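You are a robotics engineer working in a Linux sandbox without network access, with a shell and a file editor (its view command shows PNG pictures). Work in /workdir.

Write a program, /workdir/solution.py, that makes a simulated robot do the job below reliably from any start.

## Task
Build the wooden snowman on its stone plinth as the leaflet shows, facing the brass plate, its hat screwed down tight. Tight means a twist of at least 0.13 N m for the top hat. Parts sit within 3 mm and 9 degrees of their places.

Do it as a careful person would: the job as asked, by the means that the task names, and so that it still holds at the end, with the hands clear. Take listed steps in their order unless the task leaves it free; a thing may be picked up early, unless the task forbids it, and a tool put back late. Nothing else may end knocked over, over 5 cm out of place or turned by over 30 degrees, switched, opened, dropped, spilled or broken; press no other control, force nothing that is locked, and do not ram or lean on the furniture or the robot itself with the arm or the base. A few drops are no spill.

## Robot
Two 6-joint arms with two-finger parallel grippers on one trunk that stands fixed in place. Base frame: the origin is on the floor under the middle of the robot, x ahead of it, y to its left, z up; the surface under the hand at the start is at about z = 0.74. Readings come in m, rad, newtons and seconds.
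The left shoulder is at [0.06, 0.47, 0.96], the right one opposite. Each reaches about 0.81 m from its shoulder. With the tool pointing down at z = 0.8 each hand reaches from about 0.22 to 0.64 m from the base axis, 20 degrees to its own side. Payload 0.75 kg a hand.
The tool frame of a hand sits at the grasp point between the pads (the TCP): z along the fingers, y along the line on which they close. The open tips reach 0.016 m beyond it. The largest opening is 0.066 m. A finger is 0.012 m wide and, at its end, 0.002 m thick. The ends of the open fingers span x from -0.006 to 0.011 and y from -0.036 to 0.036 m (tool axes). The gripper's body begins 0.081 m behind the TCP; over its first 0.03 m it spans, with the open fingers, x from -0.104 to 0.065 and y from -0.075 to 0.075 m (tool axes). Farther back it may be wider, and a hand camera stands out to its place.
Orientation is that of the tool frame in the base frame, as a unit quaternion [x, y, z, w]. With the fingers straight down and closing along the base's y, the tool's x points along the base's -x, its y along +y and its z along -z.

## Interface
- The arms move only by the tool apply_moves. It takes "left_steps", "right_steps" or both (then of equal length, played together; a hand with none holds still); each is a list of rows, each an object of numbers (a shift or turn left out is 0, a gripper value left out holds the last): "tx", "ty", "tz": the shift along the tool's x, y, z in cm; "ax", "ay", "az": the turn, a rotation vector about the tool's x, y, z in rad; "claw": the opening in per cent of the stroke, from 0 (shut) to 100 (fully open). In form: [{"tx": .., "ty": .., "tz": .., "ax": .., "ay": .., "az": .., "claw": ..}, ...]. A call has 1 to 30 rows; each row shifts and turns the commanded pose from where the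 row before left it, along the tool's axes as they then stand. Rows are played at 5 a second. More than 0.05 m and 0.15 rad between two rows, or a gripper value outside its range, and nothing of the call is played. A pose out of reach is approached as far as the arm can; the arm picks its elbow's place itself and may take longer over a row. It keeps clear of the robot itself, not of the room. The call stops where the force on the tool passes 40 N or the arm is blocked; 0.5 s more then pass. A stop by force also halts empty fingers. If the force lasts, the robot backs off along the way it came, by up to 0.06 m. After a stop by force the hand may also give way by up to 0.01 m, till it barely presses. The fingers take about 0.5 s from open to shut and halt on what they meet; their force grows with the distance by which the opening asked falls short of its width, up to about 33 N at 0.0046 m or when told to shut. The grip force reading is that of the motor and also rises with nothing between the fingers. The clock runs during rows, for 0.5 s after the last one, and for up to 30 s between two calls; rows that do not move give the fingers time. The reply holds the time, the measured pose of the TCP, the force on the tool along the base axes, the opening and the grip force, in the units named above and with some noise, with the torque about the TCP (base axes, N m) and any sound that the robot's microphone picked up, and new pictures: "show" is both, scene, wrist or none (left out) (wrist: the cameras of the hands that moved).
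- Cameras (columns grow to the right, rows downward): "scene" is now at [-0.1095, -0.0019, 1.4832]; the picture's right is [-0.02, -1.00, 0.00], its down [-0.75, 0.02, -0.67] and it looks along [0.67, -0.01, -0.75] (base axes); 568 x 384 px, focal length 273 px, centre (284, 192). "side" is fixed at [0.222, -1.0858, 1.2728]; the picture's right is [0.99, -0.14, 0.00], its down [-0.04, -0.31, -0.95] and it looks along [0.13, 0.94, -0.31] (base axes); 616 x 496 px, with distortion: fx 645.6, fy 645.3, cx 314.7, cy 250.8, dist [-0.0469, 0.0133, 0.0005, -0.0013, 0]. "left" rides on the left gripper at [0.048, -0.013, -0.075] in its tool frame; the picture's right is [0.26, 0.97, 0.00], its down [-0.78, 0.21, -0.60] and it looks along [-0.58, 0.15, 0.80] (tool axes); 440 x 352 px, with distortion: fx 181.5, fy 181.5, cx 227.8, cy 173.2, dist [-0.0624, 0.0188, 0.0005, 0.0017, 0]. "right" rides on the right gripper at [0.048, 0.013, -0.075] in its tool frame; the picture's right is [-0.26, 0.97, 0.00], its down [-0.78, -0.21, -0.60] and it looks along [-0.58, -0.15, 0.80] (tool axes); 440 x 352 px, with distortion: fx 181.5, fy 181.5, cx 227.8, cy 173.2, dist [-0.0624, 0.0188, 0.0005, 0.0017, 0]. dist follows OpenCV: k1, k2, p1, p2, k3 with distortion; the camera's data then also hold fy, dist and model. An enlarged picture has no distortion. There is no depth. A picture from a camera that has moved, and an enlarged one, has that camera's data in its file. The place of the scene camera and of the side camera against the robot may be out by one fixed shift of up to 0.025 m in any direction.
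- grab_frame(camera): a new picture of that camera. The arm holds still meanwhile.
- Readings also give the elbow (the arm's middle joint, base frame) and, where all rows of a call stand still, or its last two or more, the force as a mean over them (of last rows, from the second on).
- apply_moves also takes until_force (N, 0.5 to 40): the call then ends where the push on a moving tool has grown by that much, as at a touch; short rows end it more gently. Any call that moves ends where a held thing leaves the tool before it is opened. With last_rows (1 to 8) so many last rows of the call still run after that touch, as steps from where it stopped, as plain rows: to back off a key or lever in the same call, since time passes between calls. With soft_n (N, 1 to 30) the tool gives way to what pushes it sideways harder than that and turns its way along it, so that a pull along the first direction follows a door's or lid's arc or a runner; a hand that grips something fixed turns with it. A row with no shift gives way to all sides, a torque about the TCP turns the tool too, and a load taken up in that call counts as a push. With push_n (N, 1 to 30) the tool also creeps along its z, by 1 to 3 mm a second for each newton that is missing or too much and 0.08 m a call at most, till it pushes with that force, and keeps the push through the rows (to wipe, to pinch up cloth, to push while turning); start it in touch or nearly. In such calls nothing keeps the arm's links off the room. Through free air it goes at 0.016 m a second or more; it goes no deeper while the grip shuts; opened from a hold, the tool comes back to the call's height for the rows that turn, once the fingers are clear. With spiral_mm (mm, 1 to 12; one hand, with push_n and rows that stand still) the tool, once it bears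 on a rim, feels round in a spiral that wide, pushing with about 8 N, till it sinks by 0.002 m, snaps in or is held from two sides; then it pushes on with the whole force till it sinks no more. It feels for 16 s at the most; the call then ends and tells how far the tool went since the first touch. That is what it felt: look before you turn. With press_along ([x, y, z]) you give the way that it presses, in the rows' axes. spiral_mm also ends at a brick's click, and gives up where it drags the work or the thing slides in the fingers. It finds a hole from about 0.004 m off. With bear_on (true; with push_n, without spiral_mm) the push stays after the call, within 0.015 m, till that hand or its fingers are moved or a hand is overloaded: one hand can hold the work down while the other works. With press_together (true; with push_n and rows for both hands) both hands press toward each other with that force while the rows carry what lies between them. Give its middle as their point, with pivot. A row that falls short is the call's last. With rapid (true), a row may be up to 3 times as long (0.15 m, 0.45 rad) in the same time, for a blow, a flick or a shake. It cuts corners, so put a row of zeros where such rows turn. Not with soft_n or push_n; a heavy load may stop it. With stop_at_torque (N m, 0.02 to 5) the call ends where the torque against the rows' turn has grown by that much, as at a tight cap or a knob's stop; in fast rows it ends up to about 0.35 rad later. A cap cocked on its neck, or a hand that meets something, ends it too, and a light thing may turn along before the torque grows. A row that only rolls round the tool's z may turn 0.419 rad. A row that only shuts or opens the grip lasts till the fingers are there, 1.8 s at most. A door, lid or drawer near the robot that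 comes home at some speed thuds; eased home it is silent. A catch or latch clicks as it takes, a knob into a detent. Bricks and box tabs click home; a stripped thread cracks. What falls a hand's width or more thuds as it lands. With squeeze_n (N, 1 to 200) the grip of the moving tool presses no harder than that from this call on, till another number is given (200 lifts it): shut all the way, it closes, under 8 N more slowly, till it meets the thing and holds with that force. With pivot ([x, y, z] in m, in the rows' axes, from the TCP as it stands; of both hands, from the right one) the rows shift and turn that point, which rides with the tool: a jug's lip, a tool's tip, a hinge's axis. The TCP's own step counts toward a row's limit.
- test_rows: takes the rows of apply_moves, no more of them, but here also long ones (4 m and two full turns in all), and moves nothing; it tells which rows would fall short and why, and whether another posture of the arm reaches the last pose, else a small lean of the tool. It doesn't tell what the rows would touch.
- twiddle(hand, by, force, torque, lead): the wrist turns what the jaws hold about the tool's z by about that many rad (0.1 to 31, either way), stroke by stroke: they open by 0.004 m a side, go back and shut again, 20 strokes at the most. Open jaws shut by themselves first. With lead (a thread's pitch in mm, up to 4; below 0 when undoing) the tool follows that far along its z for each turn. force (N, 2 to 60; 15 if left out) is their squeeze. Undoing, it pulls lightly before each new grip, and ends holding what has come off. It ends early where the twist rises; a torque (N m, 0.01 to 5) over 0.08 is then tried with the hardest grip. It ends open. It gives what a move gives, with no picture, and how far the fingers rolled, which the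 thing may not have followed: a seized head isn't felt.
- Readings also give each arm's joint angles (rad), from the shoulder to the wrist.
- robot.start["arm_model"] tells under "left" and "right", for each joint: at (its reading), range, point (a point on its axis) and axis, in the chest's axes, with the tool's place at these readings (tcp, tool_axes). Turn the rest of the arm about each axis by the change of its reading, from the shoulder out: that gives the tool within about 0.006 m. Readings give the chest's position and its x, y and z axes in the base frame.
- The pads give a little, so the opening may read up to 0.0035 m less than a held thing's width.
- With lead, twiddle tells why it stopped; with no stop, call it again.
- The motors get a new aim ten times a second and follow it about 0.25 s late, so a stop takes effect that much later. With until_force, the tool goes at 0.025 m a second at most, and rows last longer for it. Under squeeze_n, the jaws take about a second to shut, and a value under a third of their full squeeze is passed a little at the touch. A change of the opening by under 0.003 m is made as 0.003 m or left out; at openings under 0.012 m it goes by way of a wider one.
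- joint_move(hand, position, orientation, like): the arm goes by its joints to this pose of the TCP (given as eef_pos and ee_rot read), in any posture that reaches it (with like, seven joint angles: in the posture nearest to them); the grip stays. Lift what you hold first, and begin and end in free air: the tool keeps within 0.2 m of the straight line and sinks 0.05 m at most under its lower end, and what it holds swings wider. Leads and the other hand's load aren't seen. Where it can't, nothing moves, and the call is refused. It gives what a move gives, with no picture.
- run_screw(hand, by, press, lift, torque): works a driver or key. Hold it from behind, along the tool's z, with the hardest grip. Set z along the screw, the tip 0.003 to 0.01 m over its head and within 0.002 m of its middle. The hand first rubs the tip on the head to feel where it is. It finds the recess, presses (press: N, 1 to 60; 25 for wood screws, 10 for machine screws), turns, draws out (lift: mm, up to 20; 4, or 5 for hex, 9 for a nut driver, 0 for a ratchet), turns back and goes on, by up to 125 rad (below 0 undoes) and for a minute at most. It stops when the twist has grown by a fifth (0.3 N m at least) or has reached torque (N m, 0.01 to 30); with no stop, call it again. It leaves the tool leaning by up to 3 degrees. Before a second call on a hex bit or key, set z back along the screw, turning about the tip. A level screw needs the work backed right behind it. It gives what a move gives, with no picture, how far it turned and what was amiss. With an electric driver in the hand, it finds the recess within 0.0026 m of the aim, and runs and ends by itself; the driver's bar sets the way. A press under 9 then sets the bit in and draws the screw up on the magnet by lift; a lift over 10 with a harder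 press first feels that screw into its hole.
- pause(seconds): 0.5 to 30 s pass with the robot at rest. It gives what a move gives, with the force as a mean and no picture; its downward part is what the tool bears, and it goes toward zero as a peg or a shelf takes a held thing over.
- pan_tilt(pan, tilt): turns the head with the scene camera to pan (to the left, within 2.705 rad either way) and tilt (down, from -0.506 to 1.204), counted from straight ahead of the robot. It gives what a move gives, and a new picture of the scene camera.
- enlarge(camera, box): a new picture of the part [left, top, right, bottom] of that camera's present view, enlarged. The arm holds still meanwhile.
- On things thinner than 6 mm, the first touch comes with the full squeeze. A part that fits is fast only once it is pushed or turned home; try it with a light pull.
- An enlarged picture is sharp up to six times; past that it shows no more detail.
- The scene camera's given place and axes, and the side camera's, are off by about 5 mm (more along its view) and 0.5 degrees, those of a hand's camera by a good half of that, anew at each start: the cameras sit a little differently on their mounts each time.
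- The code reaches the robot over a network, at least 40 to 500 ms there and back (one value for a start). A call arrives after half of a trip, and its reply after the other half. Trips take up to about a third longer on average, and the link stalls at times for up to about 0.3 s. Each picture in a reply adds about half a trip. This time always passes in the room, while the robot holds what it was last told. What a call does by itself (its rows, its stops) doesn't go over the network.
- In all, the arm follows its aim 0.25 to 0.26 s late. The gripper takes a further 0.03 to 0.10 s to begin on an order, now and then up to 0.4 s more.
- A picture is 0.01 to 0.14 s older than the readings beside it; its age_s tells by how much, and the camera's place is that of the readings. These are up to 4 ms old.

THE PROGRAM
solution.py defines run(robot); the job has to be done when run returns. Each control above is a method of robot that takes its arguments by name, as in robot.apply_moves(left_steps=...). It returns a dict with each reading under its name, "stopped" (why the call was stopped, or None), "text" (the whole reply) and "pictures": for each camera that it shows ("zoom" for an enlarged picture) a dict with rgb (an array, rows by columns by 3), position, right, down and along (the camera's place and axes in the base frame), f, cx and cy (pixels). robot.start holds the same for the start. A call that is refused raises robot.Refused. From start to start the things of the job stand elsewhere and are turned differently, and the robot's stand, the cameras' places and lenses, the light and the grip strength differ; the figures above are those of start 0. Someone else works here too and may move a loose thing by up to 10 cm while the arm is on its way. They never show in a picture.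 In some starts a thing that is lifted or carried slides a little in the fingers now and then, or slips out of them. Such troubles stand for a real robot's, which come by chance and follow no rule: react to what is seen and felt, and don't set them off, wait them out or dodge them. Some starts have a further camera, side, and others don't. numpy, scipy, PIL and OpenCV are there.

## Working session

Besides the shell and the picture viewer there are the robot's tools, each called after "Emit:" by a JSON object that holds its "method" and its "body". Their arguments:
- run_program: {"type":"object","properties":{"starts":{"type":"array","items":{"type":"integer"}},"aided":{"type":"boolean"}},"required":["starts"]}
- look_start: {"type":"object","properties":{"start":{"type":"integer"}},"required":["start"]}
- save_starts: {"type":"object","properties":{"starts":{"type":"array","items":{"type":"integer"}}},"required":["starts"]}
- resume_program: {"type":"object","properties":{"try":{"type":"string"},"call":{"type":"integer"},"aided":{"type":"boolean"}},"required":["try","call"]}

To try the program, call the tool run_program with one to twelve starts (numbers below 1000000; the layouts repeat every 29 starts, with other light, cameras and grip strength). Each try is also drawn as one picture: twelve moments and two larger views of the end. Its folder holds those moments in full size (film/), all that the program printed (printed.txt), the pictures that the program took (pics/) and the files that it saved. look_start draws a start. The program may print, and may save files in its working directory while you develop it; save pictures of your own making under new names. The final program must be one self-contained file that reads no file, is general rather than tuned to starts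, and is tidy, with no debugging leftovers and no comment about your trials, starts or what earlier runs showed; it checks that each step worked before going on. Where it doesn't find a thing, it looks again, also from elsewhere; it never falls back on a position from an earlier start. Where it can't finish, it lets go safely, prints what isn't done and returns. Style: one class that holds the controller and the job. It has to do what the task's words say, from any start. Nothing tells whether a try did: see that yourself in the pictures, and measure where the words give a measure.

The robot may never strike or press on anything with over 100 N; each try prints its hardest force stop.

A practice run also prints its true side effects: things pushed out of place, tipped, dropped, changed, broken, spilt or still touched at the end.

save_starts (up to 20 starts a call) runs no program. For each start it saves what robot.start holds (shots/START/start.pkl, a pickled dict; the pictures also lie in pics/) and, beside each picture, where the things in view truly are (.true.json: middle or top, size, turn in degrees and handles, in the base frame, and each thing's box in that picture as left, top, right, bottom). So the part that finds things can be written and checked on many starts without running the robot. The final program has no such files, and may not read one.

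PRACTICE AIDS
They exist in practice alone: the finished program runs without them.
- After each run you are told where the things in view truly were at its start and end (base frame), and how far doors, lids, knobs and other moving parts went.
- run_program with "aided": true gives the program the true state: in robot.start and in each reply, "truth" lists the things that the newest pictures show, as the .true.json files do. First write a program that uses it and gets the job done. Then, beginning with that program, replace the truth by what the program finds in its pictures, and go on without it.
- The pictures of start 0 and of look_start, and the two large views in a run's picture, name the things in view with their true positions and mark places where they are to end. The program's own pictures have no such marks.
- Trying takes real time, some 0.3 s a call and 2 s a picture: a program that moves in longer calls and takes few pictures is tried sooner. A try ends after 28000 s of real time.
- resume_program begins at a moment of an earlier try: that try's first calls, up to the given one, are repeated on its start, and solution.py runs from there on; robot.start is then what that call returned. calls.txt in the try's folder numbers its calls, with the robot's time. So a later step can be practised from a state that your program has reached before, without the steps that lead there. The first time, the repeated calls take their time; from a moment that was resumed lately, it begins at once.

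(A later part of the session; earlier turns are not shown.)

```bash
cd /workdir; cat src/k_job.py src/h_see.py src/h_tsurvey.py
```

```text
    # ------------------------------------------------------------ the job

    def use(self, arm):
        for other in self.arms:
            if other is not arm:
                self.park(other)

    def prepare(self):
        """Finds the things, and how far each arm's readings are off."""
        self.survey()
        for arm in self.arms:
            print('camera', self.calibrate_camera(arm))
        for name in ('plinth', 'block'):
            if self.things[name].lost:
                self.seek_by_hand(self.things[name])
        middle = (world(self.things['plinth'])[:3, 3] + world(self.things['block'])[:3, 3]) / 2
        for arm in self.arms:
            toward = unit((shoulder(arm.side) - middle) * (1, 1, 0))
            for aside, turn in ((.05, 0), (.1, -50)):
                self.vantage(middle + Y * arm.side * aside, unit(Z + .45 * rot(Z * turn * arm.side * DEG) @ toward), .36, [arm])
                self.look(arm)
        offset = np.mean([arm.error[6:] for arm in self.arms], axis=0) * (1, 1, 0)
        print('offset', offset, [arm.error for arm in self.arms])
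        for item in [self.head] + [thing for thing in self.known() if thing.parent is None]:
            item.frame = shift(-offset) @ item.frame
        self.bare -= offset
        for arm in self.arms:
            arm.error[6:] -= offset
            arm.hand.frame = self.true_tool(arm, arm.joints)

    def seated(self, thing):
        """Whether a part is at its place; the hat may still be up on its thread."""
        off = self.misfit(thing)[0]
        if thing.kind == 'hat' and not self.tight:
            off[5] = max(off[5] - PARTS['hat'].drops[0], 0)
        print('MISFIT', thing.name, off / np.repeat([DEG, MM], 3))
        turn = (4 if thing.kind == 'arm' else 7) * DEG
        return np.linalg.norm(off[:2]) < 7 * DEG and abs(off[2]) < turn and np.linalg.norm(off[3:]) < 2.2 * MM

    def recover(self):
        """Backs the hands off after a step has failed, and sees anew where everything is."""
        for arm in self.arms:
            if arm.held and arm.width < 4 * MM:
                print('DROPPED', arm.held.name)
                self.attach(arm.held, None, ON_TABLE)
                arm.held.lost, arm.held, arm.place = True, None, None
            if arm.held and arm.place:
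                self.lift(arm)
            elif not arm.held and self.room(arm, arm.joints, self.solids()) < 15 * MM:
                self.claw(arm, opening(arm.width))
                self.glide(arm, arm.hand.frame @ shift(-Z * STANDOFF))
        self.survey()

    def advance(self, thing):
        """Takes the next step toward having a part at its place. Tells whether it is there."""
        holder = next((arm for arm in self.arms if arm.held is thing), None)
        if holder:
            place = self.choose_place(holder)
            self.push_home(holder, place, self.enter(holder, place))
            self.release(holder, place)
        elif any(item.lost for item in lineage(thing)):
            self.seek_by_hand(next(item for item in lineage(thing) if item.lost))
        elif not self.entered(thing):
            arm, grip = self.choose_grip(thing)
            self.grasp(arm, thing, grip)
            self.lift(arm)
        elif not self.seated(thing):
            self.adjust(thing)
        elif thing.kind == 'hat' and not self.tight:
            self.screw(thing)
            self.tight = True
        else:
            return True
        return False

    def mount(self, name):
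        """Brings a part to its place, and starts afresh when a step fails."""
        failed = False
        for _ in range(16):
            try:
                if failed:
                    self.recover()
                failed = False
                if self.advance(self.things[name]):
                    return
            except Trouble as trouble:
                print(f'Trouble with the {name}: {trouble}')
                failed = True
        raise Trouble(f'the {name} is not in its place')

    def inspect(self, thing):
        """Looks at a mitten along its arm, where its thumb shows best how it is turned."""
        point = carry(world(thing), 51 * MM * Z)
        arm = self.vantage(point, world(thing)[:3, 2], .15)
        thing.spread = thing.spread + doubt(8 * Z)
        self.look(arm, thing, focus=point)
        self.check_turn(arm, thing)

    def build(self):
        self.prepare()
        for name in PARTS:
            self.mount(name)
            self.dump(name)
        for _ in range(3):
            right = True
            for name in ('left arm', 'right arm'):
                self.inspect(self.things[name])
                if not self.seated(self.things[name]):
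                    right = False
                    self.mount(name)
            if right:
                break
        for arm in self.arms:
            self.park(arm)
    # ------------------------------------------------------------ seeing with a hand's camera

    def snap(self, camera, middle=None, zoom=1.0):
        """An undistorted picture of all that a camera sees, or an enlarged one around a pixel."""
        size = self.sizes[camera]
        half = size / zoom / 2
        middle = half if middle is None else np.clip(middle, half, size - half)
        box = np.rint(np.r_[middle - half, middle + half]).astype(int).tolist()
        return picture(self.robot.enlarge(camera=camera, box=box)['pictures']['zoom'])

    def sights(self, pic, camera, things, screens):
        return [Record(pic=pic, camera=camera, body=thing, screens=[other for other in screens if other is not thing])
                for thing in things]

    def calibrate_camera(self, arm):
        """Finds how the camera truly sits on its hand from the finger tips in its picture."""
        pic = self.snap(arm.name)
        arm.fingers.shape = both_fingers(FINGER_TIP, arm.width)
        sights = self.sights(pic, loosen(arm.camera, doubt(.3, 3)), [arm.fingers], [])
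        search(sights, [arm.camera])
        refine(sights, [arm.camera])
        self.show(sights)
        return sights[0].support > .7

    def match(self, pics, camera, mover, things, screens):
        """Fits the body that bears the camera, and the things in view. A thing that doesn't fit is sought
        farther off, and then left out. Gives the names of the things that fit and of those that don't."""
        sights = [sight for sight in self.sights(pics[0], camera, things, screens) if len(outline(sight).points) > 8]
        before = {id(item): (item.frame, item.spread) for item in [mover] + [sight.body for sight in sights]}
        doubted, missed = set(), set()
        while sights:
            things = [sight.body for sight in sights]
            for item in [mover] + things:
                item.frame, spread = before[id(item)]
                loosen(item, spread if item is mover else spread + item.sway * (1 if item.name in doubted else .002))
            search([sight for sight in sights if sight.body.parent is not mover], [mover])
            for sight in sights:
                if sight.body.parent in (None, mover) or sight.body.name in doubted:
                    search([sight], [sight.body], 6000 if sight.body.name in doubted else 1500)
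            refine(sights, [mover] + things, (6, 3, 2))
            poor = sorted((sight for sight in sights if sight.support < .5 and sight.count > 8), key=lambda s: s.support)
            if not poor:
                closer = [sight for pic in pics[1:] for sight in self.sights(pic, camera, things, screens)]
                if closer:
                    refine(sights + closer, [mover] + things, (4, 2, 2))
                self.show(sights), self.show(closer)
                return {thing.name for thing in things}, missed
            self.show(sights)
            names = {sight.body.name for sight in poor}
            for sight in poor if names <= doubted else ():
                sight.body.frame, sight.body.spread = before[id(sight.body)]
                sights = [other for other in sights if other is not sight]
                missed.add(sight.body.name)
            doubted |= names
        mover.frame, mover.spread = before[id(mover)]
        return set(), missed

    def look(self, arm, *needed, focus=None):
        """Fits the hand's true pose, and the things near it, to fresh pictures of the hand's camera."""
        pics = [self.snap(arm.name)]
        if focus is not None:
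            pics.append(self.snap(arm.name, pixels(pics[0], carry(inverse(world(arm.camera)), focus)), 3))
        arm.fingers.shape, arm.view = both_fingers(WHOLE_FINGER, arm.width), pics[-1]
        believed = arm.hand.frame
        rates = np.hstack([joint_rates(arm.side, arm.joints + arm.error[:6], shift(-arm.error[6:]) @ believed),
                           np.vstack([np.zeros((3, 3)), believed[:3, :3].T])])
        expected = rates @ arm.spread @ rates.T + doubt(.03, .15)
        near = [thing for thing in self.known()
                if thing.kind != 'leaflet' and np.linalg.norm(world(thing)[:3, 3] - believed[:3, 3]) < .4]
        found, missed = self.match(pics, arm.camera, loosen(arm.hand, expected), near, near + [arm.fingers])
        gain = arm.spread @ rates.T @ np.linalg.inv(expected)
        self.innovation = twist(believed, arm.hand.frame)
        arm.error = arm.error + gain @ twist(believed, arm.hand.frame)
        arm.spread = arm.spread - gain @ (expected - arm.hand.spread) @ gain.T
        for thing in needed:
            if thing.name in missed:
                raise Trouble(f'the {thing.name} is not where it was')
        return found

    def show(self, sights):
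        pass

    def check_turn(self, arm, thing):
        """Finds anew, in the picture that a hand last took, how a part is turned about its axis."""
        turn_to_fit(self.sights(arm.view, arm.camera, [thing], self.known() + [arm.fingers])[0], 2 * np.pi / PARTS[thing.name].turns)

    def vantage(self, point, direction, distance, arms=None):
        """Brings an empty hand's camera to look at a point from about a direction, and gives its arm."""
        rays = [(0, direction)] + [(tilt, rot(swing(Z, direction) + 1e-9) @ rot(spoke * tilt * DEG) @ Z)
                                   for tilt in (15, 30, 45) for spoke in spokes(8)]
        options = []
        for arm, (tilt, ray) in itertools.product([arm for arm in arms or self.arms if not arm.held], rays):
            gaze = pose(swing(Z, unit((-.3, 0, .95))), arm.camera.frame[:3, 3])
            tools = pose(swing(Z, -ray + 1e-9), point + ray * distance) @ SPINS @ inverse(gaze)
            ways = np.abs(joints_for(arm.side, tools) - arm.joints).max(1)
            options += [(cost, arm, tool) for cost, tool in zip(strain(arm.side, tools) + tilt / 15 + ways / 4, tools) if cost < np.inf]
        solids = self.solids()
        for _, arm, tool in sorted(options, key=lambda option: option[0]):
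            if self.room(arm, joints_for(arm.side, tool) - arm.error[:6], solids) > min(.035, distance / 9):
                self.use(arm)
                self.claw(arm, WIDEST)
                self.travel(arm, self.solve(arm, tool))
                return arm
        raise Trouble('no hand can look there')

    # ------------------------------------------------------------ finding things

    def panorama(self):
        """A sharp picture of the table from the head, pieced together from enlarged ones at one brightness."""
        raw = self.note(self.robot.pan_tilt(pan=0, tilt=.95))['pictures']['scene']
        whole, zoom = picture(raw), 4
        corners = pixels(whole, carry(inverse(whole.told), cuboid((.15, .8), (-.56, .56), (TABLE, TABLE + .19))))
        low, high = np.maximum(corners.min(0), 0).astype(int), np.minimum(corners.max(0), whole.size).astype(int)
        step = whole.size // zoom
        canvas = np.zeros((*(zoom * (high - low))[::-1], 3), np.float32)
        starts = [np.linspace(first, last - size, int(np.ceil((last - first) / size))).astype(int).tolist()
                  for first, last, size in zip(low, high, step)]
        for left, top in itertools.product(*starts):
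            box = [left, top, left + int(step[0]), top + int(step[1])]
            tile = np.float32(self.robot.enlarge(camera='scene', box=box)['pictures']['zoom']['rgb'])
            small = cv2.resize(tile, tuple(step.tolist()), interpolation=cv2.INTER_AREA)
            gain = np.median((raw['rgb'][top:box[3], left:box[2]] + 1.0) / (small + 1), axis=(0, 1))
            (x, y), (width, height) = zoom * ((left, top) - low), zoom * step
            canvas[y:y + height, x:x + width] = cv2.resize(tile, (width, height)) * gain
        return lens_picture(canvas, whole.focal * zoom, (whole.centre + .5 - low) * zoom - .5, whole.told)

    def seek(self, pic, camera, thing, middle, reach):
        """Searches a picture for a lost thing, with all that rides on it, on the table around a point."""
        riders = [other for other in self.things.values() if any(item is thing for item in lineage(other))]
        probe = body(np.eye(4), shape=shape(*[placed(other.shape, inverse(world(thing)) @ world(other)) for other in riders]))
        big = thing.name not in PARTS
        pitch = (6 if big else 3) * MM
        spots = np.stack(np.meshgrid(*[np.arange(at_ - size, at_ + size, pitch) for at_, size in zip(middle, reach)], 0), -1).reshape(-1, 3)
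        spots = spots[gaps(spots + Z * (TABLE + 10 * MM), self.solids()[len(TRUNK):]) > 10 * MM]
        turns = np.linspace(-np.pi, np.pi, 60, endpoint=False) if big else (0, .5, 1)
        rests = np.array([standing(thing.kind, 0, 0, turn) for turn in turns])
        scale = pic.focal / np.linalg.norm(world(camera)[:3, 3] - (*middle, TABLE))
        sight = Record(pic=pic, camera=camera, body=probe, screens=self.known())
        before, results = (camera.frame, camera.spread * (camera is self.head)), []
        for probe.frame in scan(shrunk(pic, max(1, .8 * pitch * scale)), camera, probe, rests, spots, 12):
            camera.frame = before[0]
            bodies = [loosen(probe, doubt(2 * Z * big, (4, 4, 0))), loosen(camera, before[1])]
            search([sight], [probe])
            refine([sight], bodies)
            if not big:
                turn_to_fit(sight, 2 * np.pi / PARTS[thing.name].turns)
            results.append((sight.support * (sight.count > 15), probe.frame, camera.frame, camera.spread))
            if results[-1][0] > .9:
                break
        print('seek', thing.name, [round(float(r[0]), 2) for r in results])
        support, frame, *fitted = max(results, key=lambda result: result[0], default=(0, None))
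        camera.frame, camera.spread = fitted if support > .65 else before
        if support > .65:
            thing.frame, thing.parent, thing.lost = frame, None, False
            self.attach(thing, None, ON_TABLE)
            thing.spread = doubt((1 if big else 4) * Z, (1.5, 1.5, 0))

    def bare_table(self, pic):
        """The spots around which the head camera sees nothing but table."""
        spots = np.stack(np.meshgrid(np.arange(.26, .56, .02), np.arange(-.34, .35, .02), TABLE), -1).reshape(-1, 3)
        around = np.vstack([spokes(24) * radius for radius in (.01, .025, .04, .055)])
        places = pixels(pic, carry(inverse(world(self.head)), spots[:, None] + around))
        columns, rows = np.moveaxis(np.clip(np.rint(places), 0, pic.size - 1).astype(int), -1, 0)
        colours = np.log(pic.colours[rows, columns] + 10)
        even = np.ptp(colours, axis=1).max(1) < .25
        plain = np.abs(colours.mean(1) - np.median(colours[even], axis=(0, 1))).max(1) < .2 if even.any() else even
        vacated = [(*thing.frame[:2, 3], TABLE) for thing in self.known() if thing.name in PARTS and thing.parent is None]
        return np.vstack([spots[even & plain], *vacated])

    def survey(self):
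        """Parks the arms, checks in the head camera's view what stands on the table, and seeks what is lost."""
        for arm in self.arms:
            self.park(arm)
        pic = self.panorama()
        if self.head is None:
            self.head = body(pic.told, about(pose(pic.told[:3, :3].T), doubt((.4, .4, 0), (0, 0, 14))))
        else:
            loosen(self.head, doubt(.1, 2))
            standing_things = [thing for thing in self.known() if thing.parent is None]
            for name in self.match([pic], self.head, self.head, standing_things, self.known())[1]:
                self.things[name].lost = True
        for thing in self.things.values():
            if thing.lost:
                self.seek(pic, self.head, thing, *((.72, 0), (.16, .35)) if thing.kind == 'leaflet' else ((.45, 0), (.25, .5)))
        self.bare = np.vstack([self.bare, self.bare_table(pic)])

    def seek_by_hand(self, thing):
        """Seeks a lost thing with a hand's camera: around its last place, and then all over the table."""
        for middle in [thing.frame[:2, 3]] * (thing.frame[2, 3] > 0) + [(x, y) for y in (0, .25, -.25) for x in (.52, .33)]:
            try:
                arm = self.vantage(np.r_[middle, TABLE], Z, .34)
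            except Trouble:
                continue
            self.look(arm)
            self.seek(self.snap(arm.name), arm.camera, thing, middle, (.14, .16))
            if not thing.lost:
                return
        raise Trouble(f'the {thing.name} is nowhere to be seen')
```

```bash
cd /workdir; cat src/g_builder.py src/j_hands.py
```

```text
# ---------------------------------------------------------------- the controller and the job

PARKED = np.array([0, -.3, 1.6, 0, 1.55, 0])
FIRM, CLUTCH, LIGHT = 200, 17, 5
REGRIP, TIGHT = 5.0, .2
ON_TABLE, IN_FINGERS = doubt(5 * Z, (6, 6, 0)), doubt((3, 9, 3), (5, .5, 5))
IN_HOLE, SEATED = doubt((2, 2, 6), (.4, .4, 5)), doubt((1.5, 1.5, 6), .5)
ON_THREAD = doubt((.5, .5, 0), (.2, .2, 2))
POKES = np.array([(0, 0), (1.1, 0), (-1.1, 0), (2.2, 0), (-2.2, 0), (.6, .9), (-.6, -.9), (.6, -.9), (-.6, .9),
                  (3.3, 0), (-3.3, 0), (1.7, .9), (-1.7, -.9), (1.7, -.9), (-1.7, .9)]) * MM


class Trouble(Exception):
    """A step did not work."""


class Builder:
    def __init__(self, robot):
        self.robot = robot
        self.things, self.head, self.bare, self.tight = {}, None, np.zeros((0, 3)), False
        self.sizes = {name: np.array(raw['rgb'].shape[1::-1]) for name, raw in robot.start['pictures'].items()}
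        self.arms = [self.new_arm(name, side) for name, side in SIDES.items()]
        self.note(robot.start)
        for name in ('plinth', 'block', 'leaflet', *PARTS):
            self.add(name)

    def new_arm(self, name, side):
        """An arm's state. `error` is what its readings lack: six joint angles and a shift of its base."""
        start = self.robot.start
        joints = read_joints(start, name)
        hand = body(tool_at(side, joints))
        camera = body(inverse(hand.frame) @ picture(start['pictures'][name]).told, parent=hand)
        return Record(name=name, side=side, hand=hand, camera=camera, fingers=body(np.eye(4), parent=hand, margin=1.5 * MM),
                      command=joints, lags=np.zeros((3, 6)), error=np.zeros(9), held=None, place=None, joints=joints,
                      spread=np.diag(np.array([.012, .015, .015, .045, .045, .045, .014, .014, .01]) ** 2))

    # ------------------------------------------------------------ readings and motion

    def note(self, reply):
        for arm in self.arms:
            joints = read_joints(reply, arm.name)
            way = np.linalg.norm(joints - arm.joints)
            arm.spread = arm.spread + way * np.diag(np.r_[[.004] * 6, [.001] * 3] ** 2)
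            arm.joints, arm.width = joints, reply[arm.name + '_grip_width']
            arm.torque = np.dot(reply[arm.name + '_wrist_torque'], tool_at(arm.side, joints)[:3, 2])
            arm.hand.frame = self.true_tool(arm, joints)
        return reply

    def true_tool(self, arm, joints):
        return shift(arm.error[6:]) @ tool_at(arm.side, joints + arm.error[:6])

    def solve(self, arm, tools):
        joints = joints_for(arm.side, shift(-arm.error[6:]) @ tools) - arm.error[:6]
        if not ((joints > LIMITS[:, 0]) & (joints < LIMITS[:, 1])).all():
            raise Trouble(f'a pose is out of the {arm.name} arm\'s reach')
        return joints

    def play(self, arm, path, **options):
        """Takes the joints along a path, aiming past it by as much as each joint sags and sticks.
        Gives the way that each joint last turned."""
        here, ways, rows = arm.joints, np.zeros(6, int), []
        for joints in path:
            turning = np.abs(joints - here) > .0007
            ways, here = np.where(turning, np.sign(joints - here), ways).astype(int), np.where(turning, joints, here)
            sag, play = sticking(arm.side, here)
            command = here + sag + ways * play + arm.lags[ways, range(6)]
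            step = twist(tool_at(arm.side, arm.command), tool_at(arm.side, command))
            parts = 1 + int(max(np.linalg.norm(step[:3]) / .145, np.linalg.norm(step[3:]) / .048))
            for share in np.linspace(arm.command, command, parts + 1)[1:]:
                step = twist(tool_at(arm.side, arm.command), tool_at(arm.side, share)) * (1, 1, 1, 100, 100, 100)
                rows.append(dict(zip(('ax', 'ay', 'az', 'tx', 'ty', 'tz'), step.tolist())))
                arm.command = share
        rows.append({})
        for first in range(0, len(rows), 30):
            reply = self.note(self.robot.apply_moves(**{arm.name + '_steps': rows[first:first + 30]}, **options))
            if reply['stopped']:
                arm.command = arm.joints + sticking(arm.side, arm.joints)[0] / 2
                raise Trouble(f'the {arm.name} arm was stopped: {reply["stopped"]}')
        return ways

    def follow(self, arm, path):
        """Plays a path through free air and learns from its end how far the joints lag each way."""
        ways = self.play(arm, path)
        if np.abs(arm.joints - path[-1]).max() > .08:
            raise Trouble(f'the {arm.name} arm fell short')
        arm.lags[ways, range(6)] += np.abs(ways) * np.clip((path[-1] - arm.joints) * .3, -.003, .003)

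    def line(self, arm, tool, pace=12 * MM):
        """The joints' path along a straight line to a tool pose, easing off at its end."""
        start = arm.hand.frame
        step = twist(start, tool)
        count = int(np.ceil(max(np.linalg.norm(step[3:]) / pace, np.linalg.norm(step[:3]) / .06, 1e-3) * 1.5))
        shares = np.sin(np.linspace(0, np.pi / 2, count + 1)[1:])
        return self.solve(arm, np.array([moved(start, step * share) for share in shares]))

    def glide(self, arm, tool, pace=12 * MM):
        self.follow(arm, self.line(arm, tool, pace))

    def known(self):
        return [thing for thing in self.things.values() if not any(item.lost for item in lineage(thing))]

    def solids(self, but=None):
        return TRUNK + [s for thing in self.known() if thing is not but for s in solids_at(thing.shape, world(thing))]

    def room(self, arm, joints, solids):
        """How much room the hand, the forearm and a held part have at some joint angles."""
        frames = shift(arm.error[6:]) @ chain(arm.side, joints + arm.error[:6])[0]
        finger = FINGER_SKIN[::2] + Y * arm.width / 2
        points = [finger, finger * (1, -1, 1), PALM_SKIN]
        if arm.held:
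            points.append(carry(arm.held.frame, arm.held.skin))
        points = carry(frames[-1], np.vstack(points))
        forearm = np.linspace(frames[2, :3, 3], frames[3, :3, 3], 8)[2:]
        return min(gaps(points, solids, .04).min(), points[:, 2].min() - TABLE, gaps(forearm, solids, .09).min() - .05)

    def spaced(self, arm, corners):
        """A path through joint angles, in steps that fit into rows."""
        path = []
        for start, end in zip(corners, corners[1:]):
            tools = [tool_at(arm.side, joints) for joints in np.linspace(start, end, 7)]
            steps = np.array([twist(*pair) for pair in zip(tools, tools[1:])])
            count = 6 * max(np.linalg.norm(steps[:, 3:], axis=1).max() / .03, np.linalg.norm(steps[:, :3], axis=1).max() / .11)
            path += list(np.linspace(start, end, 2 + int(max(count, np.abs(end - start).max() / .12)))[1:])
        return path

    def travel(self, arm, goal):
        """Goes to the joint angles by a way that keeps clear of all things."""
        start, solids = arm.joints, self.solids(but=arm.held)
        ends = [(tool_at(arm.side, joints)[:3, 3], self.room(arm, joints, solids)) for joints in (start, goal)]

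        def clear(joints):
            place = tool_at(arm.side, joints)[:3, 3]
            need = min(.03, *(.7 * room - MM + .15 * np.linalg.norm(place - end) for end, room in ends))
            return self.room(arm, joints, solids) >= need

        def raised(joints, height):
            higher = joints_for(arm.side, shift(Z * height) @ tool_at(arm.side, joints))
            straight = np.abs(higher - joints).max() < 1 and (higher > LIMITS[:, 0]).all() and (higher < LIMITS[:, 1]).all()
            return higher if straight else joints - (0, height / .45, 0, 0, 0, 0)

        heights = sorted(itertools.product((0, .04, .08, .14, .22), repeat=2), key=sum)
        detours = [[raised(start, first), raised(goal, second)] for first, second in heights]
        chance = np.random.default_rng(0)
        for _ in range(150):
            detours.append([np.clip(raised(joints, chance.uniform(0, .15)) + chance.normal(0, .1, 6), *(LIMITS.T + [[.1], [-.1]]))
                            for joints in (start, goal)])
        for detour in detours:
            path = self.spaced(arm, [start, *detour, goal])
            halves = [(first + second) / 2 for first, second in zip([start] + path, path)]
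            if all(map(clear, path)) and all(map(clear, halves)):
                return self.follow(arm, path[:-1] + [path[-1] + (path[-2] - path[-1]) * share for share in (.4, .1, 0)])
        raise Trouble(f'no clear way for the {arm.name} arm')

    def park(self, arm):
        """Takes an arm out of the way, and there ties its commanded pose to a known one again."""
        if np.abs(arm.joints - PARKED).max() > .1:
            self.travel(arm, PARKED)
            tool = tool_at(arm.side, PARKED)
            self.note(self.robot.joint_move(hand=arm.name, position=tool[:3, 3].tolist(),
                                            orientation=Rotation.from_matrix(tool[:3, :3]).as_quat().tolist(),
                                            like=np.insert(PARKED, 2, 0).tolist()))
            arm.command, arm.lags = PARKED, np.zeros((3, 6))

    def claw(self, arm, width, squeeze=FIRM):
        rows = [{'claw': float(np.clip(100 * width / WIDEST, 0, 100))}, {}]
        self.note(self.robot.apply_moves(**{arm.name + '_steps': rows}, squeeze_n=squeeze))

    # ------------------------------------------------------------ taking and fitting parts

    def approach(self, arm, thing, grip):
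        """Brings the open fingers before a part, and then nearly around it."""
        self.use(arm)
        self.claw(arm, opening(grip.width))
        self.travel(arm, self.solve(arm, world(thing) @ grip.tool @ shift(-Z * STANDOFF)))
        self.look(arm, thing, focus=carry(world(thing), grip.tool[:3, 3]))
        if thing.parent is None and PARTS[thing.name].turns < ROUND:
            self.check_turn(arm, thing)
        off = twist(arm.hand.frame, world(thing) @ grip.tool @ shift(-Z * STANDOFF))
        print('approach', off / np.repeat([DEG, MM], 3))
        if np.linalg.norm(off[:3]) > 20 * DEG:
            raise Trouble(f'the {thing.name} is turned another way')
        self.glide(arm, world(thing) @ grip.tool @ shift(-Z * 18 * MM))
        self.look(arm, thing)

    def shut_on(self, arm, thing, grip, squeeze):
        """Steers the open fingers to their place on a part and shuts them."""
        for _ in range(4):
            off = twist(arm.hand.frame, world(thing) @ grip.tool)
            if np.abs(off[3:]).max() < 1 * MM and np.abs(off[:3]).max() < 1.5 * DEG:
                break
            self.glide(arm, world(thing) @ grip.tool)
            self.look(arm, thing)
        off = twist(arm.hand.frame, world(thing) @ grip.tool)
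        print('take off', _, off[:3] / DEG, off[3:] / MM)
        if np.abs(off[3:]).max() > 4 * MM:
            raise Trouble(f'the fingers do not get around the {thing.name}')
        self.claw(arm, 0, squeeze)
        print('width', arm.width, grip.width)
        if abs(arm.width - grip.width + 1 * MM) > 4 * MM:
            raise Trouble(f'the {thing.name} is not in the fingers')

    def grasp(self, arm, thing, grip):
        """Takes hold of a part where it is. One that sits in another is held lightly."""
        self.approach(arm, thing, grip)
        self.shut_on(arm, thing, grip, LIGHT if thing.bed else FIRM)
        arm.place = Record(base=thing.parent, seat=thing.frame, entry=thing.bed)
        self.attach(thing, arm.hand, about(grip.tool, IN_FINGERS))
        thing.frame = shift(-Y * carry(thing.frame, grip.tool[:3, 3])[1]) @ thing.frame
        arm.held = thing

    def lift(self, arm):
        """Lifts the held part, or draws it out of its hole in short steps and sees that the holder stays behind."""
        thing, source = arm.held, arm.place
        first, before = self.seat(source), thing.frame
        if source.entry:
            lowest = twist(first, world(thing))[5]
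            for height in np.arange(lowest + 3 * MM, source.entry + 7 * MM, (4 if source.entry < .04 else 30) * MM):
                self.play(arm, self.line(arm, first @ shift(Z * height) @ inverse(thing.frame), 4 * MM))
                source.base.spread = source.base.spread + source.base.sway / 16
                self.look(arm, thing)
                off = twist(self.seat(source), world(thing))
                print('draw', height, off / np.repeat([DEG, MM], 3), twist(first, self.seat(source)) / np.repeat([DEG, MM], 3))
                if off[5] < height - 5 * MM:
                    raise Trouble(f'the {thing.name} sticks in the {source.base.name}')
            self.glide(arm, first @ shift(Z * (source.entry + 2 * HOVER)) @ inverse(thing.frame), 6 * MM)
            self.claw(arm, 0)
        else:
            self.glide(arm, shift(Z * 2 * HOVER) @ arm.hand.frame, 6 * MM)
        arm.place = None
        self.look(arm, thing)
        print('in hand', twist(before, thing.frame) / np.repeat([DEG, MM], 3), arm.width)

    def steer(self, arm, place, height, aside=np.zeros(3), free=False):
        """Moves the held part to a height over its seat, and gives how far from there it is then seen."""
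        thing, base = arm.held, place.base
        path = self.line(arm, self.seat(place, height) @ shift(aside) @ inverse(thing.frame), (12 if free else 5) * MM)
        (self.follow if free else self.play)(arm, path)
        if not free and base and base.name in PARTS:
            base.spread = base.spread + doubt(1.5 * Z, .1)
        mouth = self.seat(place, place.entry - (0 if PARTS[thing.name].snug else 20 * MM))[:3, 3]
        self.look(arm, thing, *filter(None, [base]), focus=mouth)
        off = twist(self.seat(place) @ shift(aside), world(thing))
        print('steer', round(height / MM, 1), off / np.repeat([DEG, MM], 3), aside[:2] / MM, round(heading(base.frame) / DEG, 1) if base else '')
        return off

    def enter(self, arm, place):
        """Lines the held part up over its hole or post and pokes, a little elsewhere each time, till it goes in."""
        thing, snug = arm.held, PARTS[arm.held.name].snug
        self.travel(arm, self.solve(arm, self.seat(place, place.entry + 2 * HOVER) @ inverse(thing.frame)))
        self.look(arm, thing)
        self.steer(arm, place, place.entry + HOVER, free=True)
        arm.place = place
        if not place.entry:
            return np.zeros(3)
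        mouth = place.entry if snug else place.entry - 15.5 * MM
        for deep, across in POKES:
            ray = unit(carry(inverse(self.seat(place)), world(arm.camera)[:3, 3]) * (1, 1, 0))
            aside = ray * deep + np.cross(Z, ray) * across
            for height in (5, 3.5, 2.5, 2, 2):
                off = self.steer(arm, place, place.entry + height * MM, aside, free=True)
                if height < 5 and np.hypot(*off[3:5]) < (.6 if snug else 1) * MM and np.abs(off[:3]).max() < 2 * DEG:
                    break
            for push in (3, 6, 9):
                off = self.steer(arm, place, mouth - push * MM, aside)
                if off[5] < max(mouth - 3.3 * MM, 2 * MM):
                    return aside
                if push > 3 and off[5] > mouth - .7 * MM:
                    break
            self.steer(arm, place, place.entry + 6 * MM, aside)
        raise Trouble(f'the {thing.name} does not go in')

    def push_home(self, arm, place, aside=np.zeros(3)):
        """Pushes the held part down to its seat, harder while it doesn't move."""
        thing, snug = arm.held, PARTS[arm.held.name].snug
        if snug:
            self.claw(arm, 0, LIGHT)
        height, push = twist(self.seat(place), world(thing))[5], 1 * MM
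        for _ in range(16):
            aim = max(height - (6 if snug else 40) * MM, place.drop)
            before, height = height, self.steer(arm, place, aim - push, aside)[5]
            push += 2 * MM * (height > (before + aim) / 2 or aim == place.drop)
            if height < place.drop + .8 * MM or push > 12 * MM:
                break
        if place.base and place.base.name in PARTS:
            self.centre(arm, place)

    def centre(self, arm, place):
        """Turns a ball to the middle of its play on the post, by the held peg that sits in it."""
        ball = place.base
        for _ in range(3):
            off = twist(PARTS[ball.name].seat, ball.frame)[2]
            if abs(off) < 1.5 * DEG:
                break
            self.steer(arm, Record(base=ball, seat=pose(-Z * off) @ place.seat, entry=place.entry), -1 * MM)

    def release(self, arm, place):
        """Lets the held part go at a place, backs off and looks how it sits there."""
        thing = arm.held
        self.claw(arm, opening(arm.width))
        arm.held = arm.place = None
        self.attach(thing, place.base, IN_HOLE if place.entry else ON_TABLE, place.entry)
        off = twist(place.seat, thing.frame)
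        thing.frame = moved(place.seat, off * (0, 0, 1, 0, 0, PARTS[thing.name].snug))
        self.glide(arm, arm.hand.frame @ shift(-Z * STANDOFF))
        self.look(arm, thing, focus=carry(world(thing), thing.skin.mean(0)))
        thing.sway = SEATED if place.entry else ON_TABLE
        print('left', twist(place.seat, thing.frame) / np.repeat([DEG, MM], 3))

    def adjust(self, thing):
        """Grips a part that has entered its place, and turns and pushes it home."""
        holds, solids, goal = PARTS[thing.name].grips, self.solids(but=thing), self.goal(thing)
        place = Record(base=goal.base, seat=goal.seat @ SPINS[self.misfit(thing)[1]], entry=goal.entry, drop=0.0)
        costs = [grip_costs(arm.side, holds, world(thing), Z * 0, solids)[0] + [hold.costs for hold in holds]
                 + grip_costs(arm.side, holds, self.seat(place), Z * 0, solids)[0] for arm in self.arms]
        if np.min(costs) == np.inf:
            raise Trouble(f'no grip to set the {thing.name} right')
        which, row, spin = cheapest(costs)
        arm = self.arms[which]
        self.grasp(arm, thing, Record(tool=holds[row].tools[spin], width=holds[row].width))
        self.look(arm, thing)
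        self.push_home(arm, place)
        self.release(arm, place)

    # ------------------------------------------------------------ screwing the hat down

    def turn_hat(self, arm, grip, angle):
        """Turns the hand clockwise about the hat's axis, and gives the twist that it then feels."""
        axis = arm.hand.frame @ inverse(grip.tool)
        angles = np.linspace(0, angle, 2 + int(abs(angle) / .125))[1:]
        self.play(arm, self.solve(arm, np.array([axis @ pose(-Z * part) @ grip.tool for part in angles])))
        return -arm.torque

    def felt_twist(self, arm):
        return -np.mean([self.note(self.robot.pause(seconds=.5)) and arm.torque for _ in range(3)])

    def tighten(self, arm, grip, idle):
        """Turns the hat on by small steps with the hardest grip. Tells whether the twist has risen to tight."""
        self.claw(arm, 0)
        for step in range(10):
            self.turn_hat(arm, grip, .035)
            rise = self.felt_twist(arm) - idle
            print('   rise', rise)
            if rise > TIGHT or (step > 0 and rise < .06):
                break
        return rise > TIGHT

    def screw(self, hat):
        """Turns the hat down stroke by stroke, with a grip that slips before the thread could strip."""
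        arm, grip, sweep = self.choose_stroke(hat)
        count = int(np.ceil((sweep - .3) / 1.5))
        hat.sway, twists = ON_THREAD, []
        self.approach(arm, hat, grip)
        for _ in range(int(9 * 2 * np.pi / (sweep - .3))):
            self.shut_on(arm, hat, grip, CLUTCH)
            for _ in range(count):
                twists.append(self.turn_hat(arm, grip, (sweep - .3) / count))
                idle = np.clip(np.median(twists), .03, .1)
                print('   twist', twists[-1], idle)
                if twists[-1] > idle + .1:
                    break
            down = twists[-1] > idle + .1 or self.misfit(hat)[0][5] < .8 * MM
            tight = down and self.tighten(arm, grip, idle)
            self.claw(arm, opening(grip.width))
            hat.spread = hat.spread + ON_THREAD / 4
            if tight:
                self.glide(arm, arm.hand.frame @ shift(-Z * STANDOFF))
                self.look(arm, hat)
                return
            gone = -heading(inverse(world(hat)) @ arm.hand.frame @ inverse(grip.tool))
            self.turn_hat(arm, grip, -(gone % (2 * np.pi)))
            self.look(arm, hat)
            print('hat', self.misfit(hat)[0] / np.repeat([DEG, MM], 3))
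        raise Trouble('the hat does not come tight')
```

```bash
cd /workdir; cat src/i_plan.py src/c_parts.py
```

```text
    # ------------------------------------------------------------ choosing the way for a part

    def add(self, name):
        """Enters a thing: a trimming at its home on the block, any other as yet to be found."""
        kind, home = (PARTS[name].kind, PARTS[name].home) if name in PARTS else (name, None)
        thing = self.things[name] = body(np.eye(4), name=name, kind=kind, shape=SHAPES[kind], skin=skin(SHAPES[kind], 6 * MM))
        thing.lost = home is None
        if home:
            thing.frame = home.mouth @ shift(-Z * home.depth)
            thing.parent, thing.bed = self.things[home.host], home.depth
            thing.sway, thing.spread = SEATED, doubt((2, 2, 2 * (kind == 'earmuffs')), .5)

    def attach(self, thing, parent, sway, bed=0.0):
        """Lets a thing ride on a hand or another thing, or lie on the table, from where it is now.
        `sway` is how it may shift there, and `bed` how deep it sits in its parent."""
        thing.frame = world(thing) if parent is None else inverse(world(parent)) @ world(thing)
        thing.parent, thing.sway, thing.spread, thing.bed = parent, sway, sway / 16, bed

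    def seat(self, place, height=0.0):
        return (place.seat if place.base is None else world(place.base) @ place.seat) @ shift(Z * height)

    def goal(self, thing):
        """A part's seat on the plinth; `ahead` is the cost that remains after each turn of it there."""
        item = PARTS[thing.name]
        seat = inverse(PARTS[item.host].seat) @ item.seat if item.host in PARTS else item.seat
        return Record(base=self.things[item.host], seat=seat, entry=item.entry, drops=item.drops, final=True,
                      ahead=np.where(np.arange(ROUND) % (ROUND // item.turns), np.inf, 0))

    def misfit(self, thing):
        """How a part lies against the nearest of its right poses on the plinth, as a twist; and that pose."""
        item = PARTS[thing.name]
        seats = world(self.things['plinth']) @ item.seat @ SPINS[::ROUND // item.turns]
        offs = np.array([twist(seat, world(thing)) for seat in seats])
        turn = np.linalg.norm(offs[:, :3], axis=1).argmin()
        return offs[turn] * (1, 1, item.turns < ROUND, 1, 1, 1), turn * (ROUND // item.turns)

    def entered(self, thing):
        """Whether a part is on its post or in its hole, though maybe not all the way or turned amiss."""
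        off = twist(self.seat(self.goal(thing)), world(thing))
        return np.hypot(*off[3:5]) < 4 * MM and -4 * MM < off[5] < PARTS[thing.name].entry - 2 * MM

    def stopovers(self, thing):
        """Places where a part can wait for a new grip: empty holes for a peg, else free spots on the table."""
        item, solids, places = PARTS[thing.name], self.solids(but=thing), []
        for hole in UPRIGHT_HOLES + [item.home] * (thing.kind == 'nose') if item.peg else ():
            base, entry = self.things[hole.host], min(hole.depth, item.peg)
            if gaps(carry(world(base) @ hole.mouth, [Z * 5 * MM]), solids)[0] > 2 * MM:
                places.append(Record(base=base, seat=hole.mouth @ shift(-Z * entry), entry=entry))
        if not item.peg:
            places = [Record(base=None, seat=standing(thing.kind, *spot), entry=0.0) for spot in self.free_spots(thing)]
        return [Record(**vars(place), drops=(0,), final=False, ahead=np.full(ROUND, np.inf)) for place in places]

    def free_spots(self, thing):
        """The roomiest spots of bare table to the left, in the middle and to the right."""
        solids = [s for other in self.known() if other is not thing for s in solids_at(other.shape, world(other))]
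        room = gaps(self.bare + Z * 15 * MM, solids, .1)
        spots = []
        for middle in ((.36, .22), (.3, 0), (.45, 0), (.36, -.22)):
            merit = np.where(room > 45 * MM, room - .3 * np.linalg.norm(self.bare[:, :2] - middle, axis=1), -np.inf)
            if np.isfinite(merit).any() and tuple(self.bare[merit.argmax(), :2]) not in spots:
                spots.append(tuple(self.bare[merit.argmax(), :2]))
        return spots

    def leave_costs(self, arm, holds, place, solids):
        frame = self.seat(place)
        return grip_costs(arm.side, holds, frame, frame[:3, 2] * (place.entry + HOVER), solids, place.drops)

    def routes(self, thing, detours):
        """The places where a part can go next, and the cost of bringing it home by each arm, grip and side."""
        holds, solids = PARTS[thing.name].grips, self.solids(but=thing)
        places = [self.goal(thing)] + (self.stopovers(thing) if detours else [])
        costs = [np.array([turnings(self.leave_costs(arm, holds, place, solids)[0]) for arm in self.arms]) for place in places]
        for _ in range(3):
            rest = np.min([(cost + place.ahead[:, None, None]).min(1) for cost, place in zip(costs, places)], axis=0)
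            rest += [hold.costs for hold in holds]
            for cost, place in zip(costs[1:], places[1:]):
                place.ahead = REGRIP + (cost + rest[:, None]).min((0, 2, 3))
        return places, rest

    def choose_grip(self, thing):
        """The arm and the grip that bring a part to its seat most easily."""
        holds, solids = PARTS[thing.name].grips, self.solids(but=thing)
        run = world(thing)[:3, 2] * (thing.bed + HOVER) if thing.bed else Z * HOVER
        taking = np.array([grip_costs(arm.side, holds, world(thing), run, solids)[0] for arm in self.arms])
        for detours in (False, True):
            thing.places, rest = self.routes(thing, detours)
            if (taking + rest).min() < REGRIP:
                break
        if (taking + rest).min() == np.inf:
            raise Trouble(f'no grip for the {thing.name}')
        which, row, spin = cheapest(taking + rest)
        print('PLAN', thing.name, (taking + rest).min(), self.arms[which].name, np.degrees(np.arccos(-holds[row].tools[0, 2, 2])), holds[row].width)
        return self.arms[which], Record(tool=holds[row].tools[spin], width=holds[row].width)

    def choose_place(self, arm):
        """Where the held part goes next, as it now lies in the fingers."""
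        thing = arm.held
        hold, solids = Record(tools=SPINS @ inverse(thing.frame), width=arm.width + 1.5 * MM), self.solids(but=thing)
        for _ in range(2):
            costs, drops = np.swapaxes([self.leave_costs(arm, [hold], place, solids) for place in thing.places], 0, 1)[:, :, 0]
            costs += [place.ahead for place in thing.places]
            if costs.min() < np.inf:
                which, turn = cheapest(costs)
                place = thing.places[which]
                print('PLACE', which, turn, costs.min())
                return Record(base=place.base, seat=place.seat @ SPINS[turn], entry=place.entry,
                              drop=drops[which, turn], final=place.final)
            thing.places = self.routes(thing, True)[0]
        raise Trouble(f'no place for the {thing.name}')

    def choose_stroke(self, hat):
        """The arm, the first grip and the clockwise angle of the best stroke for turning the hat."""
        solids, options = self.solids(but=hat), []
        for arm, hold in itertools.product(self.arms, PARTS['hat'].grips):
            tools = world(hat) @ hold.tools
            costs, joints = strain(arm.side, tools), joints_for(arm.side, tools)
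            costs += [crowding([tool, tool @ shift(-Z * STANDOFF)], opening(hold.width), solids) if cost < np.inf else 0
                      for tool, cost in zip(tools, costs)]
            for first, count in itertools.product(range(ROUND), range(3, 22)):
                spins = first - np.arange(count + 1)
                if np.abs(np.diff(joints[spins], axis=0)).max() < .6:
                    cost = costs[spins].max() + 4 * hold.costs[0] + 12 / count
                    options.append((cost, arm, Record(tool=hold.tools[first], width=hold.width), count * 2 * np.pi / ROUND))
        cost, *stroke = min(options, key=lambda option: option[0], default=[np.inf])
        if cost == np.inf:
            raise Trouble('no hand can turn the hat')
        print('STROKE', cost, stroke[0].name, np.degrees(np.arccos(-stroke[1].tool[2, 2])), stroke[2])
        return stroke



# ---------------------------------------------------------------- the kit
# The plinth's frame has its front, with the brass plate, toward -y. A peg's frame lies at its tip.

TABLE = .74
POST, SOCKET = np.array([0, 14, 0]), np.array([68, -34, 30])
ARM_RISE, NOSE_RISE = 30, 10


def mirrored(corners):
    return [(-x, z) for x, z in corners[::-1]] + corners


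SHAPES = {
    'plinth': shape(
        polyhedron(cuboid((-100, 100), (-65, 65), (0, 30)), 'any', 'any', 2.5),
        polyhedron(np.array(cuboid((-5, 5), (-5, 5), (30, 171)) + cuboid((-3, 3), (-3, 3), (174,))) + POST, 'wood'),
        placed(turned([(2.5, 174), (2.5, 188.5)]), at(POST)),
        *[spot(SOCKET * (side, 1, 1), Z, radius, tint)
          for side in (-1, 1) for radius, tint in ((3, 'dark'), (6.3, 'wood'))],
        patch([(-45, -65.5, 6), (45, -65.5, 6), (45, -65.5, 24), (-45, -65.5, 24)], -Y, 'wood', 2)),
    'block': shape(
        polyhedron(cuboid((-65, 65), (-110, 110), (0, 24)), 'wood', 'any', 2.5),
        polyhedron(cuboid((-47, -23), (-92, -72), (24, 58)), 'any'),
        polyhedron(cuboid((-8, 8), (15, 35), (24, 56)))),
    'leaflet': shape(polyhedron([(x, y, z) for x in (-210, 210) for y, z in ((-96, 0), (-94, 0), (41, 264))], 'any', None, 4),
                     polyhedron([(x, y, z) for x in (-210, 210) for y, z in ((-93, 0), (96, 0), (43, 262))])),
    'large': shape(ball(29, 26), bore(26), bore(-26)),
    'buttoned': shape(
        ball(24.5, 21.5), bore(21.5), bore(-21.5),
        *[spot(24.3 * bearing(90 * side, ARM_RISE), bearing(90 * side, ARM_RISE), 3.2, 'dark') for side in (-1, 1)],
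        *[bead(24.3 * bearing(0, rise), 3.5, 1.7) for rise in (-22, .5, 23)]),
    'head': shape(
        ball(21, 18), bore(18), bore(-18), spot(20.8 * bearing(0, NOSE_RISE), bearing(0, NOSE_RISE), 2.9, 'dark'),
        *[bead(20.9 * bearing(25.3 * side, 27.6), 2.5, 1.3) for side in (-1, 1)]),
    'scarf': shape(turned([(16.3, -4.5), (18.9, -2.5), (18.9, 2.5), (16.3, 4.5)], 'red'),
                   bore(4.5, 'any'), bore(-4.5, 'any')),
    'hat': shape(turned([(25, 0), (25, 4)], 'dark'), turned([(14.6, 4), (15.9, 29)]),
                 turned([(15.9, 29), (16, 31.2), (14.9, 32.3)], 'dark'), ribbon(15, 4, 10.8, 'red')),
    'earmuffs': shape(
        arch(mirrored([(12.3, 4), (21, -.2), (25.9, -8)]), mirrored([(12.3, 0), (18.5, -3.2), (22.4, -9.8)]), 10, 'green'),
        *[placed(turned([(11, 21.9), (11, 27.4), (9, 29.5)], 'green'), at((0, 0, -18.1), 90 * side * Y)) for side in (1, -1)],
        bore(4, 'any')),
    'arm': shape(
        turned([(2.2, 0), (2.95, 1), (2.95, 37.2)], 'dark'), turned([(6, 37.2), (6, 42.4)]),
        turned([(5.2, 42.4), (7.05, 47), (7.05, 57.1), (5, 61.75), (1, 64)], 'red'),
        placed(oval(3.05, 5.1, 'red'), at((0, -7.9, 51), 28 * X))),
    'nose': shape(
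        turned([(2, 0), (2.7, 1), (2.7, 10)], 'any'),
        turned([(6.1, 10), (6.4, 12), (5.9, 24), (1.6, 42)], 'red')),
    'broom': shape(
        turned([(2.2, 0), (2.9, 1), (2.9, 83)], 'dark'),
        turned([(5.9, 83), (6.5, 93)], 'red'), turned([(6.5, 93), (10.9, 119)], 'wood')),
    'tree': shape(
        turned([(2.2, 0), (3, 1), (3, 15)], 'dark'), turned([(6, 15), (6, 23.8)], 'dark'),
        turned([(17, 23.8), (20.8, 26.1), (20.8, 33.4), (12.6, 48.4)], 'green'),
        turned([(13.2, 48.4), (16.2, 50.2), (16.2, 57.3), (9.6, 73)], 'green'),
        turned([(9.3, 73), (11.6, 74.2), (11.6, 81), (.9, 99)], 'green')),
}


ROUND = 24
SPINS = np.array([pose(Z * step * 2 * np.pi / ROUND) for step in range(ROUND)])


def grips(height, width, leans, depth=8, best=15, cost=0.0, spins=range(ROUND), aside=0):
    """Ways to pinch a part's axis at a height, `depth` beyond the TCP, from each side of it.

    A lean tips the tool from along the axis (0) so that its camera looks at the part's lower end."""
    barred = np.where(np.isin(range(ROUND), spins), 0, np.inf)
    return [Record(tools=SPINS @ at((aside, 0, height), -lean * Y) @ at((3, 0, depth), 180 * Y), width=width * MM,
                   costs=barred + cost + ((lean - best) / 35) ** 2) for lean in leans]


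def part(kind, holds, seat, entry, turns=1, home=None, peg=0, host='plinth', drops=(0,)):
    """A part's grips, its seat on the plinth and how far it runs in there, how many turns about its axis
    look alike, a trimming's home on the block, its peg's length, and from how high it may be let go."""
    return Record(kind=kind, grips=holds, seat=seat, entry=entry * MM, turns=turns, home=home, peg=peg * MM,
                  host=host, drops=np.multiply(drops, MM), snug=peg > 0 or kind == 'hat')


def hole(mouth, depth, host='block'):
    return Record(mouth=mouth, depth=depth * MM, host=host)


def arm_part(side):
    seat = at(POST + 103.5 * Z + 11.5 * bearing(90 * side, ARM_RISE), side * (90 - ARM_RISE) * Y)
    return part('arm', grips(52, 14, range(-10, 71, 10), best=25), seat, 13, 1, hole(at((35 * side, -25, 24)), 12), 37,
                'buttoned ball')


PARTS = {
    'large ball': part('large', grips(0, 58, range(0, 56, 5), best=30), at(POST + 56 * Z), 158.5, 4,
                       drops=range(0, 60, 8)),
    'buttoned ball': part('buttoned', grips(0, 49, range(-20, 51, 10)), at(POST + 103.5 * Z), 106.5),
    'scarf': part('scarf', grips(0, 37.8, range(-10, 41, 10), 13, best=5), at(POST + 129.5 * Z), 63.5, 4),
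    'head': part('head', grips(0, 42, range(-20, 51, 10)), at(POST + 152 * Z), 54.5),
    'nose': part('nose', grips(20, 12.4, range(-10, 101, 10), 9, best=30),
                 at(POST + 152 * Z + 10.8 * bearing(0, NOSE_RISE), (90 - NOSE_RISE) * X), 10, ROUND,
                 hole(at((-35, -92.3, 47.8), 90 * X), 9), 10, 'head'),
    'left arm': arm_part(1),
    'right arm': arm_part(-1),
    'earmuffs': part('earmuffs', grips(-17, 57, range(-20, 61, 10), 9, spins=(6, 18))
                     + grips(-1, 20, range(-10, 61, 10), 11, 30, 1, (0, 12), -18)
                     + grips(-17, 22, range(20, 81, 10), 10, 40, 1.5, (0, 12), -25.5),
                     at(POST + 170 * Z), 18.5, 2, hole(at((0, 25, 86)), 30)),
    'hat': part('hat', grips(20, 30.5, range(-10, 31, 5), 6, best=0, aside=-3), at(POST + 174 * Z), 14.5, ROUND,
                drops=(4.5,)),
    'tree': part('tree', grips(77.5, 23.2, range(-10, 81, 10), best=35) + grips(54, 32.4, range(-10, 81, 10), best=35),
                 at(SOCKET - 15 * Z), 15, ROUND, hole(at((35, 80, 24)), 15), 15),
    'broom': part('broom', grips(88, 12.4, range(30, 91, 10), best=40), at(SOCKET * (-1, 1, 1) - 18 * Z), 18, ROUND,
                  hole(at((-35, 80, 24)), 18), 83),
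}
UPRIGHT_HOLES = [PARTS[name].home for name in ('left arm', 'right arm', 'tree', 'broom')] + [
    hole(at(SOCKET * (side, 1, 1)), 18, 'plinth') for side in (1, -1)]
STANDS = {'plinth': 2, 'block': 0, 'leaflet': 0, 'large': 26, 'buttoned': 21.5, 'head': 18, 'scarf': 4.5, 'hat': 0,
          'earmuffs': 29.1}


def standing(kind, x, y, turn=0.0):
    """The pose of a thing that stands upright on the table."""
    return pose(Z * turn, (x, y, TABLE + STANDS[kind] * MM))


# ---------------------------------------------------------------- the hand

FINGER = [(16, -.8, 8.9, 0, 2), (-25, -15.1, 17.6, 3.8, 18.5), (-50, -25, 29, 6, 27), (-81, -25, 22, 6, 27)]


def finger_corners(levels):
    return [(x, y, z) for z, back, front, inner, outer in levels for x in (back, front) for y in (inner, outer)]


def both_fingers(piece, width):
    """A finger and its mirror image, so far apart."""
    return shape(*[placed(piece, np.diag([1, side, 1, 1]) @ shift(Y * width / 2)) for side in (1, -1)])


FINGER_TIP = polyhedron(finger_corners(FINGER[:2]), 'dark', spacing=.5)
FINGER_TIP.edges = FINGER_TIP.edges[FINGER_TIP.edges[:, 2] > -23 * MM]
WHOLE_FINGER = shape(*[polyhedron(finger_corners(FINGER[i:i + 2])) for i in range(3)])
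PALM = shape(polyhedron(cuboid((-37, 37), (-75, 75), (-135, -81))),
             polyhedron(cuboid((-104, -37), (-35, 35), (-135, -81))),
             polyhedron(cuboid((37, 65), (-26, 26), (-111, -65))),
             polyhedron(cuboid((-40, 40), (-40, 40), (-240, -135))))
FINGER_SKIN, PALM_SKIN = skin(WHOLE_FINGER, 5 * MM), skin(PALM, 15 * MM)
```

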